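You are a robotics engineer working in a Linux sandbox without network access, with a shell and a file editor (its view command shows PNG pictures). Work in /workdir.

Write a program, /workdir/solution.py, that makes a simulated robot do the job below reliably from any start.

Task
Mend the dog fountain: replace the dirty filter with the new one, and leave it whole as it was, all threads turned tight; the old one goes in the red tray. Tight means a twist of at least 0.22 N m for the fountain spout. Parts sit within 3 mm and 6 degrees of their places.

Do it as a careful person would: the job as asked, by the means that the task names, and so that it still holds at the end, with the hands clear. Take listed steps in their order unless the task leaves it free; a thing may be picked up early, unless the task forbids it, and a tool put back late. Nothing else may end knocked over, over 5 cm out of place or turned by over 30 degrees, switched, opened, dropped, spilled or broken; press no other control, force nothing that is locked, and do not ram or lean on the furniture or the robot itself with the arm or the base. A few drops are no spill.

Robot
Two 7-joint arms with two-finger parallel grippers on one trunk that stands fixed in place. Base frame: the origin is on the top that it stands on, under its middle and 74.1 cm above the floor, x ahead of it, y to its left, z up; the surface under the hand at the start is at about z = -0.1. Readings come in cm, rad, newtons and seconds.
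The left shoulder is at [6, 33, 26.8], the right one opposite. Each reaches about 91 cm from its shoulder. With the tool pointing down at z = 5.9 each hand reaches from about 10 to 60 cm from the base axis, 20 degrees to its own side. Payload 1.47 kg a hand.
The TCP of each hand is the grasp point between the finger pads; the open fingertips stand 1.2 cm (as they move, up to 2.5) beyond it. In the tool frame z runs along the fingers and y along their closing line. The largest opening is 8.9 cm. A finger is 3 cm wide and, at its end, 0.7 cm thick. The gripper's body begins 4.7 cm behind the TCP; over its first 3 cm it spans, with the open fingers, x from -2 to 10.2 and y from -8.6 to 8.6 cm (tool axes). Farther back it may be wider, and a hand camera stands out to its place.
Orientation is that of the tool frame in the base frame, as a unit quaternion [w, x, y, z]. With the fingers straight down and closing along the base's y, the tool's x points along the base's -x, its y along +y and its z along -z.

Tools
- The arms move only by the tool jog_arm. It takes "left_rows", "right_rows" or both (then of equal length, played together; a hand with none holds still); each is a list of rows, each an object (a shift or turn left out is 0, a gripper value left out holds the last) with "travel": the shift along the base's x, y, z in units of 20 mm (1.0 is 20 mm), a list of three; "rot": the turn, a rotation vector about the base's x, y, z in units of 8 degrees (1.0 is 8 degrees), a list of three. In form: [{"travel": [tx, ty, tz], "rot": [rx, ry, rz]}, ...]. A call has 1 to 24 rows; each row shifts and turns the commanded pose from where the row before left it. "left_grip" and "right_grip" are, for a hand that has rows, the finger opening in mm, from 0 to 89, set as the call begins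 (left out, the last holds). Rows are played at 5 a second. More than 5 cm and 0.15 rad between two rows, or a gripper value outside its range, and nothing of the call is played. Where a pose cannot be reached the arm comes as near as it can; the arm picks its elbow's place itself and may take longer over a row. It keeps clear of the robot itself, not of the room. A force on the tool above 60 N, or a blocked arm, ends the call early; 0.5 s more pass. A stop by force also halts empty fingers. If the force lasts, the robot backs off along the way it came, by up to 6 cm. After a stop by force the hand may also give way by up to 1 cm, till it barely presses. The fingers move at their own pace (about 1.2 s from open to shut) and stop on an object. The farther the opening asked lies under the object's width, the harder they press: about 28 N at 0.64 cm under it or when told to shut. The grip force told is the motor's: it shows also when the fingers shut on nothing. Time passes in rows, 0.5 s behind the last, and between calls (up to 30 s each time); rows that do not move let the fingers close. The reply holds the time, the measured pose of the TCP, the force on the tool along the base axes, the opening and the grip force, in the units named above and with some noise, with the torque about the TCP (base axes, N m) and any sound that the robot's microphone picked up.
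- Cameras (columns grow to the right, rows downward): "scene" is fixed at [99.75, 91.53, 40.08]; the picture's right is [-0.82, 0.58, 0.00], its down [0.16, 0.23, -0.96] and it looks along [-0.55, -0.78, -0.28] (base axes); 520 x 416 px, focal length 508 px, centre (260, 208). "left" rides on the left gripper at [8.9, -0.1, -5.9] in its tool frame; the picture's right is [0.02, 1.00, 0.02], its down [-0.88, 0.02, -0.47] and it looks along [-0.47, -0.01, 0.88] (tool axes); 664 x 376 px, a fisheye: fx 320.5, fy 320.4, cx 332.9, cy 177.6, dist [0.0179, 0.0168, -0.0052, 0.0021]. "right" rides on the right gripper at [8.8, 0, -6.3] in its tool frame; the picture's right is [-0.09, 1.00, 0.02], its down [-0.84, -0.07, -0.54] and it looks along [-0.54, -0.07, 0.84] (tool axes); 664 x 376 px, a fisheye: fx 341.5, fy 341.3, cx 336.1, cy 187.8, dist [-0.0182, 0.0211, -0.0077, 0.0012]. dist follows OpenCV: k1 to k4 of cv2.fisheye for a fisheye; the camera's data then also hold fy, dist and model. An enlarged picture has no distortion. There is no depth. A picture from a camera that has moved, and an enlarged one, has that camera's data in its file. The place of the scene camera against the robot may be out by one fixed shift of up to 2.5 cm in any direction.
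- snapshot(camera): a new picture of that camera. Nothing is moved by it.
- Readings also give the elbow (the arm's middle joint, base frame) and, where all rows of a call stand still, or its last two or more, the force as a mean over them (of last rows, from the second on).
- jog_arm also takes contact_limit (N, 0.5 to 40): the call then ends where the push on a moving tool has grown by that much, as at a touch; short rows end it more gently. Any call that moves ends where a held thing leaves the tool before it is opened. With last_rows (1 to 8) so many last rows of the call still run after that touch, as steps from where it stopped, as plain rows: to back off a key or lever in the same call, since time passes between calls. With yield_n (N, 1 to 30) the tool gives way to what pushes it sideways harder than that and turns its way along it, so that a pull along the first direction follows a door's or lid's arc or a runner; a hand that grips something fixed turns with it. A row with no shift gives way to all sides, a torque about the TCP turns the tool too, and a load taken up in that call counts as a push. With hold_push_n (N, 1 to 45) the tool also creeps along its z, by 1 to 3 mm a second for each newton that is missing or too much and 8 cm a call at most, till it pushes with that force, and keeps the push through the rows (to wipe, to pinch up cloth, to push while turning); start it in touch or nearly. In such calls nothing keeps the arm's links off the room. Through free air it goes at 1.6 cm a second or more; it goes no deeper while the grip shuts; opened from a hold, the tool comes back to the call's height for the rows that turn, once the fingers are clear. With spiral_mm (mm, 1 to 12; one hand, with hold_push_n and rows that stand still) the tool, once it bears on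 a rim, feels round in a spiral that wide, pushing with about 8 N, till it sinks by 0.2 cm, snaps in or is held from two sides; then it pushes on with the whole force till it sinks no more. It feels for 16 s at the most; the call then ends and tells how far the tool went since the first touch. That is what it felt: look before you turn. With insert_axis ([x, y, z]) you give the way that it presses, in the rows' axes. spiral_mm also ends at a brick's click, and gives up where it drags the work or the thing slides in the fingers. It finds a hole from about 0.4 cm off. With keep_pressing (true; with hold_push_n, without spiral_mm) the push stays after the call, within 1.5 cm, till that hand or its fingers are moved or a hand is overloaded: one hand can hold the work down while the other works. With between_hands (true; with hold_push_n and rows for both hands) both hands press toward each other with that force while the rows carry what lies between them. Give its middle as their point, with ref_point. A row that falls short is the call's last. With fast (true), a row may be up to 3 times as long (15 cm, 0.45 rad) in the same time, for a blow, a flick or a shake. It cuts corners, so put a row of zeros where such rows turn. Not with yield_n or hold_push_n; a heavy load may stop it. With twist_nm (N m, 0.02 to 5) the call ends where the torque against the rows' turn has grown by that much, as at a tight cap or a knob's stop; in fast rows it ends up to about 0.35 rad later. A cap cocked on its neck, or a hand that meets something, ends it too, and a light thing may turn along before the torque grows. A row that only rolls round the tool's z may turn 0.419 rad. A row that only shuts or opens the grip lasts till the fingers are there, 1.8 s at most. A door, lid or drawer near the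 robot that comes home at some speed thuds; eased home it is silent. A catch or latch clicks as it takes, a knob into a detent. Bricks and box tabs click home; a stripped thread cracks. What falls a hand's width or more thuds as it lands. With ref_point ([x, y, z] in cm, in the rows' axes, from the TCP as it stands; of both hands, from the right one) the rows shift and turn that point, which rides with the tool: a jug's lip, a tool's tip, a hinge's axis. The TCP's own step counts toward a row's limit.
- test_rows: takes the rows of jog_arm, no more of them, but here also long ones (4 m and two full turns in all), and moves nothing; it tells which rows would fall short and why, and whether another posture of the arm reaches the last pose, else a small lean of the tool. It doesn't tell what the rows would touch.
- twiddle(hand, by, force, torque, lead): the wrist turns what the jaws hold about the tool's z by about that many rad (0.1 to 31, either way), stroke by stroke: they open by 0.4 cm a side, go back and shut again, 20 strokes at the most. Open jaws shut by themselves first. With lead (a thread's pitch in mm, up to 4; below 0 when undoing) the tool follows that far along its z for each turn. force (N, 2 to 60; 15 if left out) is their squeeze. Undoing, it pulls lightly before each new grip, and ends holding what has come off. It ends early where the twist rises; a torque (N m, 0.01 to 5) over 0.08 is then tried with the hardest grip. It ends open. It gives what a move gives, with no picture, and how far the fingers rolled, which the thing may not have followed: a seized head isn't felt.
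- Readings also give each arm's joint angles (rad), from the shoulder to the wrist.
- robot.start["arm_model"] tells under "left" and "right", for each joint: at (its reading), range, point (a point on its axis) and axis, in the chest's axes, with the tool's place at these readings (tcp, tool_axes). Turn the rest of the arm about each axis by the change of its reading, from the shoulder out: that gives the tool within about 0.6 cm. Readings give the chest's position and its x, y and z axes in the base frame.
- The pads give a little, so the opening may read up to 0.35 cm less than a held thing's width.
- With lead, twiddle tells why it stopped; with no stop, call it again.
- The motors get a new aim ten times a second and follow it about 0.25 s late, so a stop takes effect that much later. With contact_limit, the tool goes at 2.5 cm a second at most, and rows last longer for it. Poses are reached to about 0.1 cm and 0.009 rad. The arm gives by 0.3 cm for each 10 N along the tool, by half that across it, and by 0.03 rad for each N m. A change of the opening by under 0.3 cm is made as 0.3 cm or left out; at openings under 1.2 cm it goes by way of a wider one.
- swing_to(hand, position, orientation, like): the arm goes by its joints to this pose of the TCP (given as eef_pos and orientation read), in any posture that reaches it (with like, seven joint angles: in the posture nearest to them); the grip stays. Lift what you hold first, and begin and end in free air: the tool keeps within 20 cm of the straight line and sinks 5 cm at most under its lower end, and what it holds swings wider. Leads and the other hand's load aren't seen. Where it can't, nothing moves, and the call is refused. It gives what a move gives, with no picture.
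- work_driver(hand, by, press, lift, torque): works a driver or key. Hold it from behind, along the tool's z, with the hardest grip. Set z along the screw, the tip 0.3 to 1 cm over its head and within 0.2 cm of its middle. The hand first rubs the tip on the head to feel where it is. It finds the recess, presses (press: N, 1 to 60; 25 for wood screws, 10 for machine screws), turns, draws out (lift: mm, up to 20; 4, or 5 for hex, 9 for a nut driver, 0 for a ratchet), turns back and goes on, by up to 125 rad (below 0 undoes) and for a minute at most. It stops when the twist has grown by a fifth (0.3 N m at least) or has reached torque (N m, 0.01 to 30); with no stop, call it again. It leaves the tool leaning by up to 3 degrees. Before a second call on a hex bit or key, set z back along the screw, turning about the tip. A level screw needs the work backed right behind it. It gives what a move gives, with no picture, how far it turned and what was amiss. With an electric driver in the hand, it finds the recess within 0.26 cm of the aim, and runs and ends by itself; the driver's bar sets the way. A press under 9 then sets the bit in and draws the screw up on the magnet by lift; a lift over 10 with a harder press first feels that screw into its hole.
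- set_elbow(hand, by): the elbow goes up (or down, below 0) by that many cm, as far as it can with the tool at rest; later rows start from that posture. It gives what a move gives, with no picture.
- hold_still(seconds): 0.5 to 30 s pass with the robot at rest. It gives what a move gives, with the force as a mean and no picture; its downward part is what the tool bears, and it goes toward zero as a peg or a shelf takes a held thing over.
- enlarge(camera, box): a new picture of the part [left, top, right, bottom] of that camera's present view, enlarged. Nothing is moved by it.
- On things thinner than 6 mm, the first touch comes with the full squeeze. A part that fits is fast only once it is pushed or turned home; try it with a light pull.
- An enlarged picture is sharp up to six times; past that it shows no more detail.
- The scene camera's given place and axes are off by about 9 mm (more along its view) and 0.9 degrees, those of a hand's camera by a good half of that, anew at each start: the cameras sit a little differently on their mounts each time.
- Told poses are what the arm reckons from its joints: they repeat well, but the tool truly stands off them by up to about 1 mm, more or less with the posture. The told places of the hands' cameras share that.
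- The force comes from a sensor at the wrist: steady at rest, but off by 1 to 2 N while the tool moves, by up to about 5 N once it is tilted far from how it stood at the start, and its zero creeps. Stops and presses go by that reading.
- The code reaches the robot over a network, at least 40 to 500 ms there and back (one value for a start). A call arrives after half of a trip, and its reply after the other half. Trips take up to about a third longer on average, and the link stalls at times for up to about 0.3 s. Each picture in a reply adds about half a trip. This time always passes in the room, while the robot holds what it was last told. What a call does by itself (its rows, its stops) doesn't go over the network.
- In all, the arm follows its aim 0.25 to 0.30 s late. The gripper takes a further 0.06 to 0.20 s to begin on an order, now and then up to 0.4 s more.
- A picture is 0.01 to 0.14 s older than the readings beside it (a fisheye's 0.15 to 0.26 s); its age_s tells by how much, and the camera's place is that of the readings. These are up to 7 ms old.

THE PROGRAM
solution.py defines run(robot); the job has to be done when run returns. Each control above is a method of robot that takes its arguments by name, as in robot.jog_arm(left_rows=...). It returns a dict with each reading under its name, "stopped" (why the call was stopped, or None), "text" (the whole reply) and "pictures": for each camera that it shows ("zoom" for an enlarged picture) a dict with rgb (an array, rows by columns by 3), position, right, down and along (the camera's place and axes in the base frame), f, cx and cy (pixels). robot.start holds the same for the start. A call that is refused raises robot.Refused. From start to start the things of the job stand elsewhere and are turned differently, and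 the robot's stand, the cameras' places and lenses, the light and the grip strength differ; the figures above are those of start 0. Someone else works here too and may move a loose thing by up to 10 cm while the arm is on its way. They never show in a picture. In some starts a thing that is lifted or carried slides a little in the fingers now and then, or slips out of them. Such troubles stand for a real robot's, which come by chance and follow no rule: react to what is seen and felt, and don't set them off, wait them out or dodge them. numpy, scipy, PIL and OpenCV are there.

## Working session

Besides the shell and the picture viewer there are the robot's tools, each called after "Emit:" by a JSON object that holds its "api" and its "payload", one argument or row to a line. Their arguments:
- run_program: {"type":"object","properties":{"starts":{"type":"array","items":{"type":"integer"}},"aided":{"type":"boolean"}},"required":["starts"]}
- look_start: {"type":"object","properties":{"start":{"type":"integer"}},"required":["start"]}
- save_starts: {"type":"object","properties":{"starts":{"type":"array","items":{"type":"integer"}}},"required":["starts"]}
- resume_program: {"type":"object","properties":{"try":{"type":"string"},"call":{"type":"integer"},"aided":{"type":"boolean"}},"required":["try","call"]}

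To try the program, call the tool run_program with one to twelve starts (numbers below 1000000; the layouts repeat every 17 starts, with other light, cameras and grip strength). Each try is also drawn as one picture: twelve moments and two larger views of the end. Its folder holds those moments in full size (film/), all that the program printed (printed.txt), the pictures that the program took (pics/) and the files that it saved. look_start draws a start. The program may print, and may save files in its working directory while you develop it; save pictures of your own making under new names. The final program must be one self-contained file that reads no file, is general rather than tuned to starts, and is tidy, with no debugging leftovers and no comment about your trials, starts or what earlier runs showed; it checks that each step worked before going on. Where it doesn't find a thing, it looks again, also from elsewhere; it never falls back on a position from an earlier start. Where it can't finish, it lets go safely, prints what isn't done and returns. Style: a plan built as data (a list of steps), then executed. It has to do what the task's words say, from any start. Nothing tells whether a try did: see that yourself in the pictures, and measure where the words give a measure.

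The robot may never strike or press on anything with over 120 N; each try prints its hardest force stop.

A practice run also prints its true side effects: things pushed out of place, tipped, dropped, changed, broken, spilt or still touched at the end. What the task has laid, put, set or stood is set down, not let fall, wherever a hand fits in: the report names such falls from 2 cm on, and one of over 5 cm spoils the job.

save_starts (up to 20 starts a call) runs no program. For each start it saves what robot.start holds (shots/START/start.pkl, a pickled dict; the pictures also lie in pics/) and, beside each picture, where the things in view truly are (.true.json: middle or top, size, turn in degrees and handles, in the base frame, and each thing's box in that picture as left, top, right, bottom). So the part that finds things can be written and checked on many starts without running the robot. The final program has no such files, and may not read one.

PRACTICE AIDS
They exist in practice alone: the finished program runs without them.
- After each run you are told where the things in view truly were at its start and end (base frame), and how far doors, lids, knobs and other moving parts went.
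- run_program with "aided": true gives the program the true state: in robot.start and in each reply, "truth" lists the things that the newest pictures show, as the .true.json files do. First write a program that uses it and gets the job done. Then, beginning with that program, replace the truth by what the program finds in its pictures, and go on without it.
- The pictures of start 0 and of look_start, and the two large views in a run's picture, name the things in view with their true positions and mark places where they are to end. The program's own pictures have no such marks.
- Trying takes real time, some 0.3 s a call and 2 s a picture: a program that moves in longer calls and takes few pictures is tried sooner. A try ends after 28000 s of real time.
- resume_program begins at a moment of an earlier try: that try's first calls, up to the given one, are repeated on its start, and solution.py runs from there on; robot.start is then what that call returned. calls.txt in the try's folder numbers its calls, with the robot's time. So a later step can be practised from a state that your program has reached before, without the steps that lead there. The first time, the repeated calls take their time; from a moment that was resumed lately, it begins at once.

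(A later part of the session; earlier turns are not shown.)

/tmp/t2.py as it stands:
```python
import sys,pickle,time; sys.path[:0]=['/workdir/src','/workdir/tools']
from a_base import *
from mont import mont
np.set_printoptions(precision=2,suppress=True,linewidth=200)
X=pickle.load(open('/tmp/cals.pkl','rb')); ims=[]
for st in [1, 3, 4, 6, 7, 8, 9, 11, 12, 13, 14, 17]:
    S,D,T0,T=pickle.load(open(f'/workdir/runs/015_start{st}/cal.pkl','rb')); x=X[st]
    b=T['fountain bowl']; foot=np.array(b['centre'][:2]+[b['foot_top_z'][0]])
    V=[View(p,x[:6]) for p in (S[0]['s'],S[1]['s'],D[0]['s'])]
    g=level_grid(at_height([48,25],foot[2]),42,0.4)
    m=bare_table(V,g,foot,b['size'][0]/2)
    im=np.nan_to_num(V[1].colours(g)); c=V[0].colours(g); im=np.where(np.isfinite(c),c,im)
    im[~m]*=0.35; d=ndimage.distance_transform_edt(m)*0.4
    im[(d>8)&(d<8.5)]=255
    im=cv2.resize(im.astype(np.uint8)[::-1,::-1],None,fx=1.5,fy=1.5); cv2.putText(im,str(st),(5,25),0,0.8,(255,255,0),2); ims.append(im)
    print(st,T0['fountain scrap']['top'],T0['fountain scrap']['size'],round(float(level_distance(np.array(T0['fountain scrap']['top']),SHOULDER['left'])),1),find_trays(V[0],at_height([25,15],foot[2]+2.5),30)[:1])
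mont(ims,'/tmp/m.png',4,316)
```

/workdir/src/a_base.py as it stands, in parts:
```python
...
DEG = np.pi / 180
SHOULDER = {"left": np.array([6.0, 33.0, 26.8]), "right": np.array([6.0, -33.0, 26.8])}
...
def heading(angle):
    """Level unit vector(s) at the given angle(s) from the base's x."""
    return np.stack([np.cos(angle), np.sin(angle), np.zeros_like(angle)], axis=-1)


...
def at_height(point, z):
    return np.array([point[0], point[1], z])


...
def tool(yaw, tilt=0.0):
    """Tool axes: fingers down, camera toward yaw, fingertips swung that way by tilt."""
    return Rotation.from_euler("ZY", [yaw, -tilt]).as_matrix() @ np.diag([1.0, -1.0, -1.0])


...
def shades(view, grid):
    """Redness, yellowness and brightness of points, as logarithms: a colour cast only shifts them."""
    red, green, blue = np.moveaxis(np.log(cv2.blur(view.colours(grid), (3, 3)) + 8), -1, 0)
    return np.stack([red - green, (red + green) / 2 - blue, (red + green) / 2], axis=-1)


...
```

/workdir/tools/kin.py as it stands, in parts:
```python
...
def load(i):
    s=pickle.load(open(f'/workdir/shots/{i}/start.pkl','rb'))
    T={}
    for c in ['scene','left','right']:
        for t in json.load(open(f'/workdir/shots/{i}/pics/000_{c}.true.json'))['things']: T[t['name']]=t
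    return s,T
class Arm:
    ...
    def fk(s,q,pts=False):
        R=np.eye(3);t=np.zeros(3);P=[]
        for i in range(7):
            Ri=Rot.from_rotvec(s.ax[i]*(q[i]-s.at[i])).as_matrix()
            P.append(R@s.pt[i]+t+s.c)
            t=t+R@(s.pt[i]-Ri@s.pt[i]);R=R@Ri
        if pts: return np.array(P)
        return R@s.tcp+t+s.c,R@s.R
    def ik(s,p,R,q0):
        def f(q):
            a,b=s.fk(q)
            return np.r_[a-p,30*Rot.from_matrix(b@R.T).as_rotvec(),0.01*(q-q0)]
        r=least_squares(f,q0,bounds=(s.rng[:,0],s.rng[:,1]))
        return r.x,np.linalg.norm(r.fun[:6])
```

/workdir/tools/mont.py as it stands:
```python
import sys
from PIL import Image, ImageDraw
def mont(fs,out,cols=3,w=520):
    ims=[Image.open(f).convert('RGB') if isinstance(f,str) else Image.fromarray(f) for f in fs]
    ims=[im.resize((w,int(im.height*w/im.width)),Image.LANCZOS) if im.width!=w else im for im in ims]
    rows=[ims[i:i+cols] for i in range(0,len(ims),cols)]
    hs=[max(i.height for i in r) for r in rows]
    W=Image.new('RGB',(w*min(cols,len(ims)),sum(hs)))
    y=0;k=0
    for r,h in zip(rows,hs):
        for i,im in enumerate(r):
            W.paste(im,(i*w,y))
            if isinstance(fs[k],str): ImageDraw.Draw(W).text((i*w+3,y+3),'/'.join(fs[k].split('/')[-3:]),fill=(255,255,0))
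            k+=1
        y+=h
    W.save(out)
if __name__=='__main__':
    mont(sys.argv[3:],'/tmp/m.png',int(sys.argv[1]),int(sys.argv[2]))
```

View /tmp/m.png

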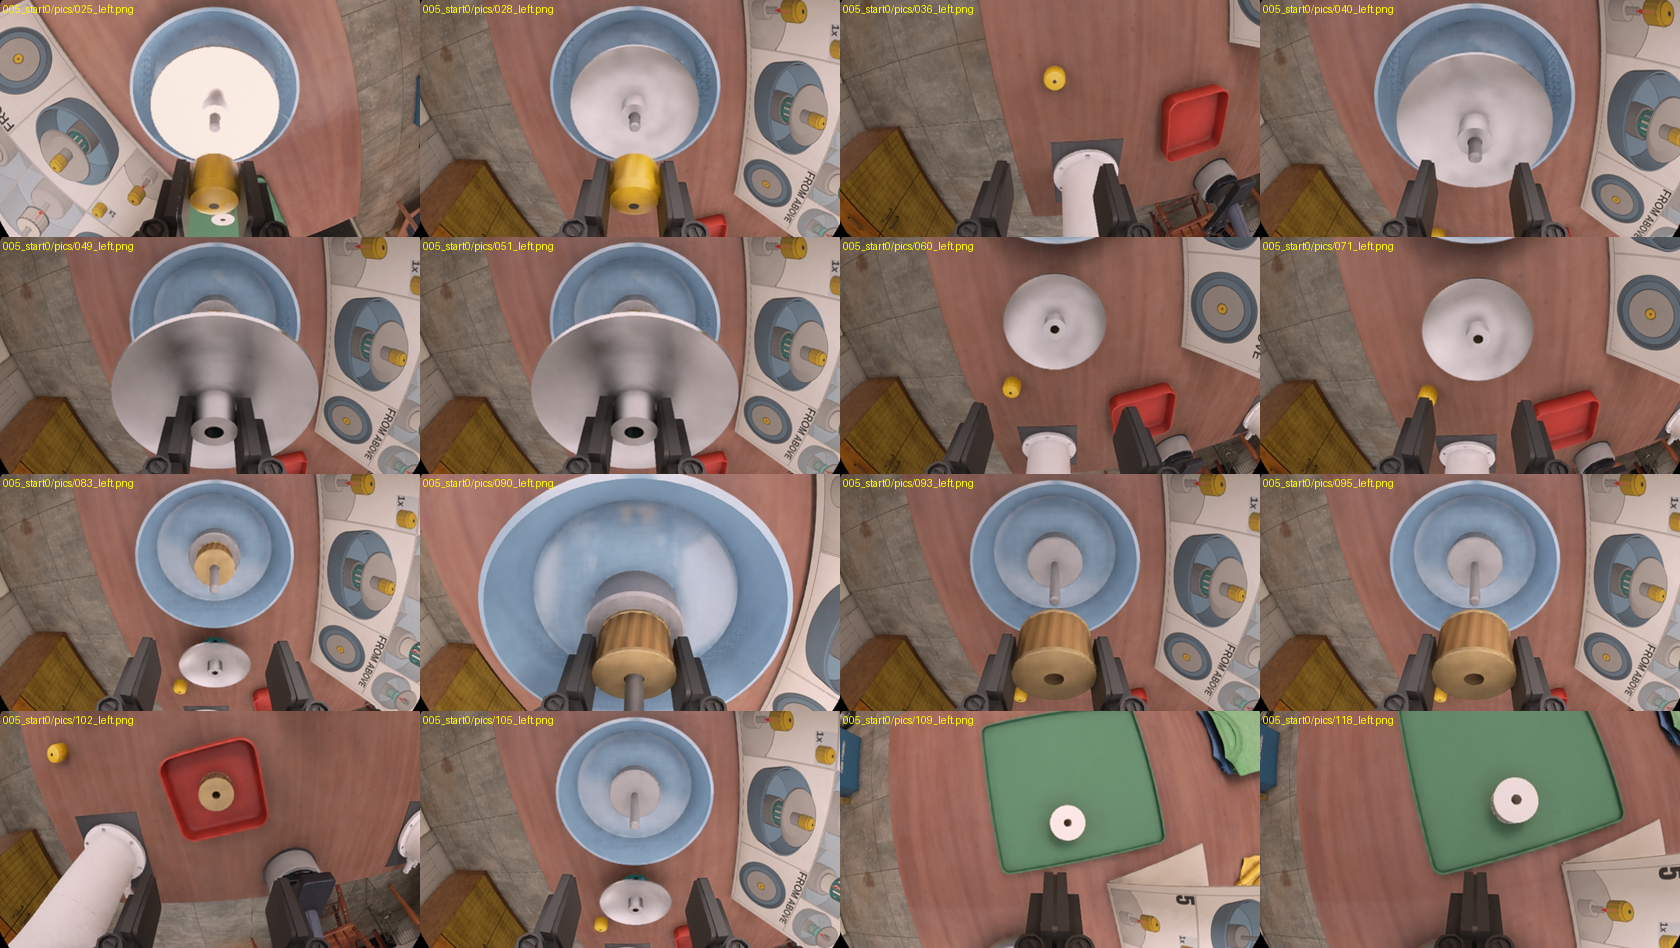

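```bash
cd /workdir && sed -i 's/np.log(cv2.blur(view.colours(grid), (3, 3)) + 8)/np.log(cv2.GaussianBlur(view.colours(grid), (3, 3), 0) + 8)/' src/a_base.py && python3 /tmp/t2.py 2>&1 | sed 's/array//g; s/np.float64//g'
```

```text
1 [9.2, 13.8, -0.1] [11.7, 11.7] 19.5 [(([ 9.7, 14.3,  2. ]), (11.8))]
3 [10.3, 13.0, 0.0] [12.1, 12.1] 20.5 [(([11.2 , 14.85,  2.1 ]), (9.492028045654298))]
4 [27.9, 15.0, -0.5] [12.8, 12.8] 28.3 [(([27.95, 15.33,  1.6 ]), (13.585684204101563))]
6 [14.1, 11.0, 0.4] [12.7, 12.7] 23.4 [(([14.31, 11.14,  2.4 ]), (14.114828491210938))]
7 [16.8, 18.2, 0.0] [12.2, 12.2] 18.3 [(([17.24, 18.32,  2.1 ]), (12.799694061279297))]
8 [21.4, 5.8, -0.2] [12.3, 12.3] 31.3 [(([21.48,  5.76,  1.9 ]), (14.128207397460939))]
9 [17.0, 7.6, 0.3] [12.7, 12.7] 27.7 [(([17.65,  7.6 ,  2.5 ]), (14.324122619628907))]
11 [17.5, 12.4, 0.3] [12.1, 12.1] 23.6 [(([17.88, 12.63,  2.3 ]), (12.797240447998048))]
12 [20.3, 7.5, 0.0] [12.1, 12.1] 29.2 [(([20.58,  7.64,  2.1 ]), (13.85077362060547))]
13 [19.8, 13.8, 0.2] [11.9, 11.9] 23.6 [(([20.24, 13.83,  2.3 ]), (13.539724731445313))]
14 [10.6, 16.4, -0.6] [12.7, 12.7] 17.2 [(([11.05, 16.55,  1.5 ]), (14.050801086425782))]
17 [17.2, 13.4, 0.3] [12.2, 12.2] 22.6 [(([17.8, 13.7,  2.4]), (12.74754867553711))]
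```

View /tmp/m.png

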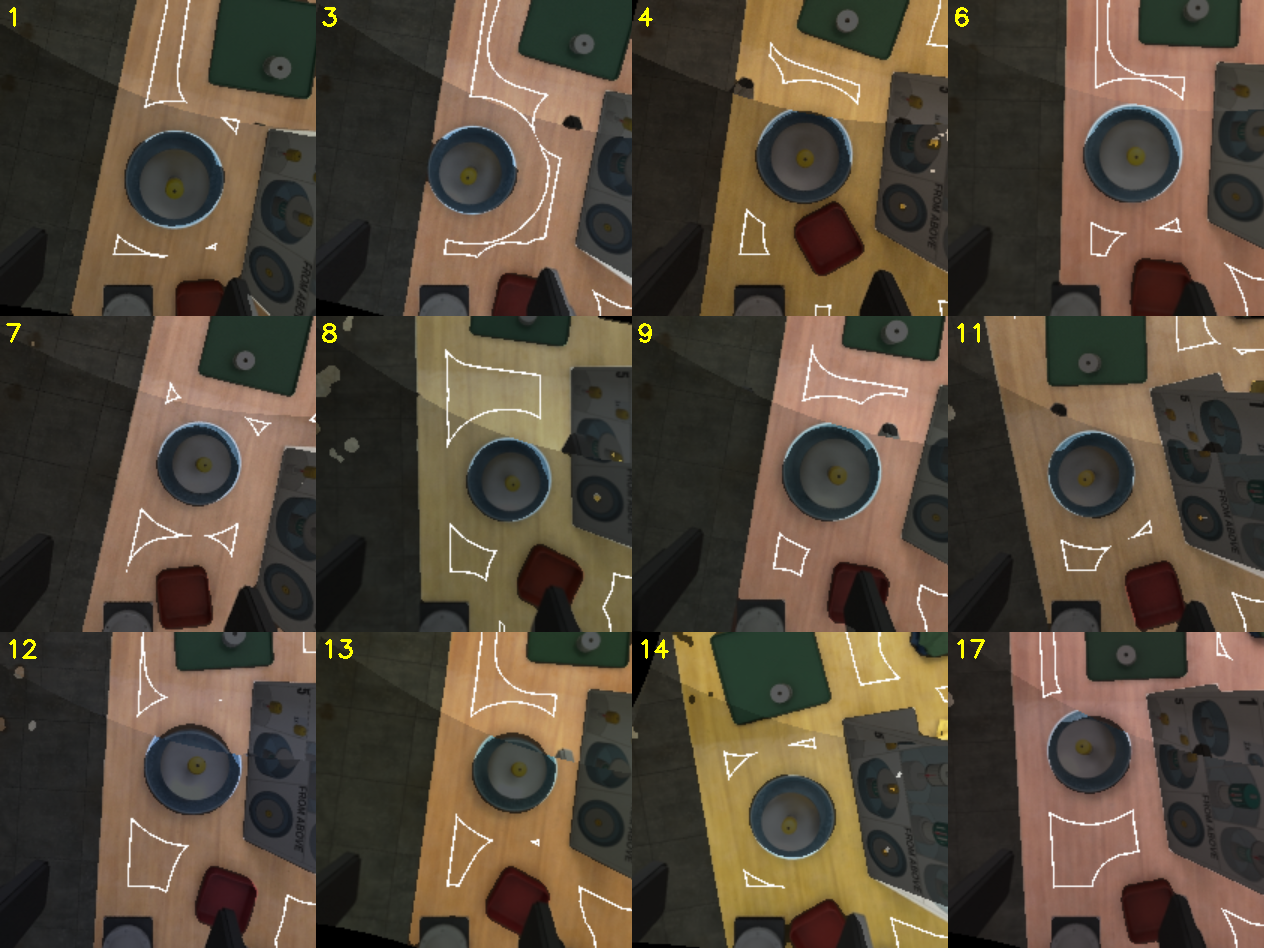

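```bash
cd /workdir && cat > /tmp/k.py <<'E'
import sys; sys.path[:0]=['/workdir/src','/workdir/tools']
from a_base import *
import kin
np.set_printoptions(precision=2,suppress=True,linewidth=200)
s,T=kin.load(0); A=kin.Arm(s,'left'); print(A.rng.T)
for q4 in (A.rng[3,1],A.rng[3,1]-0.1):
    P=A.fk(np.array([0,0,0,q4,0,1,0]),True); print(q4,np.linalg.norm(P[5]-SHOULDER['left']))
for z in (4,12,24,34):
  for r in (14,17,20,23,26):
    o=[]
    for t in (0,-10,-20,-30):
        q,e=A.ik(at_height(SHOULDER['left']+heading(-1.1)*r,z),tool(-1.1,t*DEG),np.array([1.1,-0.2,0,2.5,0,1.2,0]))
        o.append(f'{t}:{e:.1f} {q[[1,3,5]]}')
    print(z,r,o)
E
python3 /tmp/k.py; cat exp/e9.py; sed -n 1,60p exp/e4.py
```

```text
[[-3.05 -2.02 -3.05 -0.05 -3.05 -1.66 -3.05]
 [ 3.05  2.06  3.05  3.16  3.05  3.11  3.05]]
3.15905 13.393409251216639
3.05905 16.33651230675225
4 14 ['0:2.4 [-2.02  3.16  2.06]', '-10:0.0 [-1.14  3.16  1.27]', '-20:0.0 [-0.48  3.08  0.89]', '-30:0.0 [-0.26  2.94  0.98]']
4 17 ['0:0.3 [-2.    3.16  2.  ]', '-10:0.0 [-0.56  3.14  0.74]', '-20:0.0 [-0.34  2.98  0.85]', '-30:0.0 [-0.15  2.84  0.98]']
4 20 ['0:0.0 [-0.64  3.16  0.62]', '-10:0.0 [-0.4   3.04  0.68]', '-20:0.0 [-0.23  2.89  0.83]', '-30:0.0 [-0.06  2.74  0.99]']
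4 23 ['0:0.0 [-0.41  3.09  0.47]', '-10:0.0 [-0.27  2.94  0.65]', '-20:0.0 [-0.13  2.78  0.83]', '-30:0.0 [0.03 2.63 1.  ]']
4 26 ['0:0.0 [-0.28  2.99  0.44]', '-10:0.0 [-0.17  2.84  0.65]', '-20:0.0 [-0.03  2.68  0.84]', '-30:0.0 [0.11 2.53 1.03]']
12 14 ['0:0.0 [-1.7   3.16  1.69]', '-10:0.0 [-1.09  3.09  1.31]', '-20:0.0 [-0.79  2.98  1.31]', '-30:0.0 [-0.55  2.86  1.35]']
12 17 ['0:0.0 [-1.19  3.15  1.18]', '-10:0.0 [-0.88  3.02  1.18]', '-20:0.0 [-0.63  2.89  1.23]', '-30:0.0 [-0.42  2.77  1.32]']
12 20 ['0:0.0 [-0.95  3.08  1.02]', '-10:0.0 [-0.71  2.94  1.09]', '-20:0.0 [-0.49  2.8   1.18]', '-30:0.0 [-0.3   2.67  1.29]']
12 23 ['0:0.0 [-0.76  2.99  0.91]', '-10:0.0 [-0.56  2.85  1.02]', '-20:0.0 [-0.37  2.71  1.15]', '-30:0.0 [-0.19  2.57  1.29]']
12 26 ['0:0.0 [-0.6   2.91  0.83]', '-10:0.0 [-0.43  2.76  0.98]', '-20:0.0 [-0.26  2.61  1.14]', '-30:0.0 [-0.1   2.47  1.29]']
24 14 ['0:0.0 [-1.34  2.84  1.64]', '-10:0.0 [-1.11  2.76  1.67]', '-20:0.0 [-0.91  2.68  1.72]', '-30:0.0 [-0.71  2.6   1.78]']
24 17 ['0:0.0 [-1.19  2.81  1.52]', '-10:0.0 [-0.97  2.71  1.58]', '-20:0.0 [-0.78  2.61  1.65]', '-30:0.0 [-0.59  2.52  1.73]']
24 20 ['0:0.0 [-1.04  2.76  1.42]', '-10:0.0 [-0.84  2.65  1.5 ]', '-20:0.0 [-0.65  2.55  1.6 ]', '-30:0.0 [-0.48  2.44  1.7 ]']
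24 23 ['0:0.0 [-0.9   2.71  1.34]', '-10:0.0 [-0.71  2.59  1.44]', '-20:0.0 [-0.54  2.47  1.56]', '-30:0.0 [-0.37  2.36  1.68]']
24 26 ['0:0.0 [-0.77  2.64  1.27]', '-10:0.0 [-0.59  2.51  1.4 ]', '-20:0.0 [-0.43  2.39  1.53]', '-30:0.0 [-0.26  2.27  1.66]']
34 14 ['0:0.0 [-1.17  2.5   1.81]', '-10:0.0 [-1.01  2.43  1.89]', '-20:0.0 [-0.85  2.36  1.98]', '-30:0.0 [-0.7   2.3   2.06]']
34 17 ['0:0.0 [-1.07  2.48  1.73]', '-10:0.0 [-0.9   2.39  1.83]', '-20:0.0 [-0.74  2.31  1.92]', '-30:0.0 [-0.59  2.24  2.02]']
34 20 ['0:0.0 [-0.96  2.44  1.66]', '-10:0.0 [-0.8   2.34  1.77]', '-20:0.0 [-0.64  2.25  1.88]', '-30:0.0 [-0.49  2.17  1.99]']
34 23 ['0:0.0 [-0.85  2.4   1.6 ]', '-10:0.0 [-0.69  2.29  1.72]', '-20:0.0 [-0.54  2.18  1.84]', '-30:0.0 [-0.39  2.09  1.96]']
34 26 ['0:0.0 [-0.75  2.34  1.54]', '-10:0.0 [-0.59  2.22  1.68]', '-20:0.0 [-0.43  2.11  1.82]', '-30:0.0 [-0.29  2.    1.95]']
def run(robot):
    h=H(robot); g=H(robot,'right'); sc=robot.start['pictures']['scene']
    sp=h.top('spout'); b=bearing(sp); R=tool(b); B=h.T['fountain bowl']; s=B['size'][0]/21; z0=B['foot_top_z'][0]
    h.swing(sp+[0,0,20],R,[-b,0.2,0,1.8,0,1.2,0])
    g.move([g.p[0],g.p[1]-5,40])
    a=np.arctan2(sp[1]+33,sp[0]-6); u=np.array([np.cos(a),np.sin(a),0])
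    Rr=tool(a,np.radians(15))@Rot.from_euler('z',np.pi/2).as_matrix()
    rim=np.array([sp[0],sp[1],z0+6.15*s])-u*10.28*s-0.6*Rr[:,2]
    g.swing(rim-Rr[:,2]*34-u*8,Rr,[a,0,0,1.7,0,1.3,1.57])
    h.move(sp+[0,0,10],tool(a),grip=45)
    g.move(rim-Rr[:,2]*28,Rr,grip=25)
    g.move(rim-Rr[:,2]*5,Rr)
    g.move(rim,Rr,step=0.5,contact_limit=5); g.grip(0); h.snap('scene'); h.tr('bowl')
    R1=tool(a+np.radians(60))
    h.fine(sp+[0,0,0.2],R1); h.grip(0)
    def rel():
        h.snap(); return (h.T['fountain spout']['yaw']-h.T['fountain bowl']['yaw']+180)%360-180
    def turn(deg,n=1):
        out=[]
        for i in range(n):
            r=h.up(robot.jog_arm(left_rows=[{'rot':[0,0,deg/8]}]))
            ms=[r['left_moment'][2]]+[robot.hold_still(seconds=0.5)['left_moment'][2] for _ in range(3)]
            out.append(f"{np.round(np.array(ms)*100).astype(int)}{r['left_width']}"+''.join(f' {k}={v}' for k,v in r.items() if v and not k.startswith(('left','right','chest','t','pic'))))
        print('turn',deg,' '.join(out),rel())
    for i in range(14): turn(-2,2)
    h.grip(40)
    for tq in (0.3,0.6,1.5):
        r=h.up(robot.twiddle(hand='left',by=0.7,force=60,torque=tq,lead=2),'twiddle'); print(rel())
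        h.move(h.p,R1,tag=None)
def run(robot):
    h=H(robot); sc=h.snap('scene')
    ax=h.C('bowl'); b=bearing(ax); R=tool(b)
    def park(xy,z,w):
        p=h.p.copy()
        h.move([p[0],p[1],21],R,tag=None)
        h.move([*xy,21],R,tag=None)
        h.move([*xy,z+1],R,tag=None)
        h.move([*xy,z-1],R,step=0.2,contact_limit=3,tag=None)
        h.grip(w); h.move([*xy,22],R,tag=None)
    h.profile(ax,[0.2]*6,R,'spout up')
    park((30,38),3.0,50)
    t=h.top('dish'); h.move([t[0],t[1],22],R,grip=45,tag=None); h.fine(t+[0,0,0.9],R); h.grip(0)
    h.profile(ax,[0.1]*6+[0.5]*18,R,'dish up'); h.snap('scene'); h.tr('dish','cage','dirty','bowl')
    h.profile(ax,[-0.5]*17+[-0.15]*12,R,'dish down',15); h.snap('scene'); h.tr('dish','cage','dirty','bowl')
    h.profile(ax,[0.15]*10,R,'dish up')
    park((38,28),7.2,50)
    t=h.top('dirty'); h.move([t[0],t[1],22],R,grip=66,tag=None); h.fine(t+[0,0,0.3],R); h.grip(0)
    h.profile(ax,[0.1]*6+[0.5]*18,R,'filter up'); h.snap('scene'); h.tr('dirty','bowl')
    h.profile(ax,[-0.25]*10+[-0.5]*12+[-0.15]*12,R,'filter down',15); h.snap('scene'); h.tr('dirty','bowl')
    print(h.st['text'][-300:])
```

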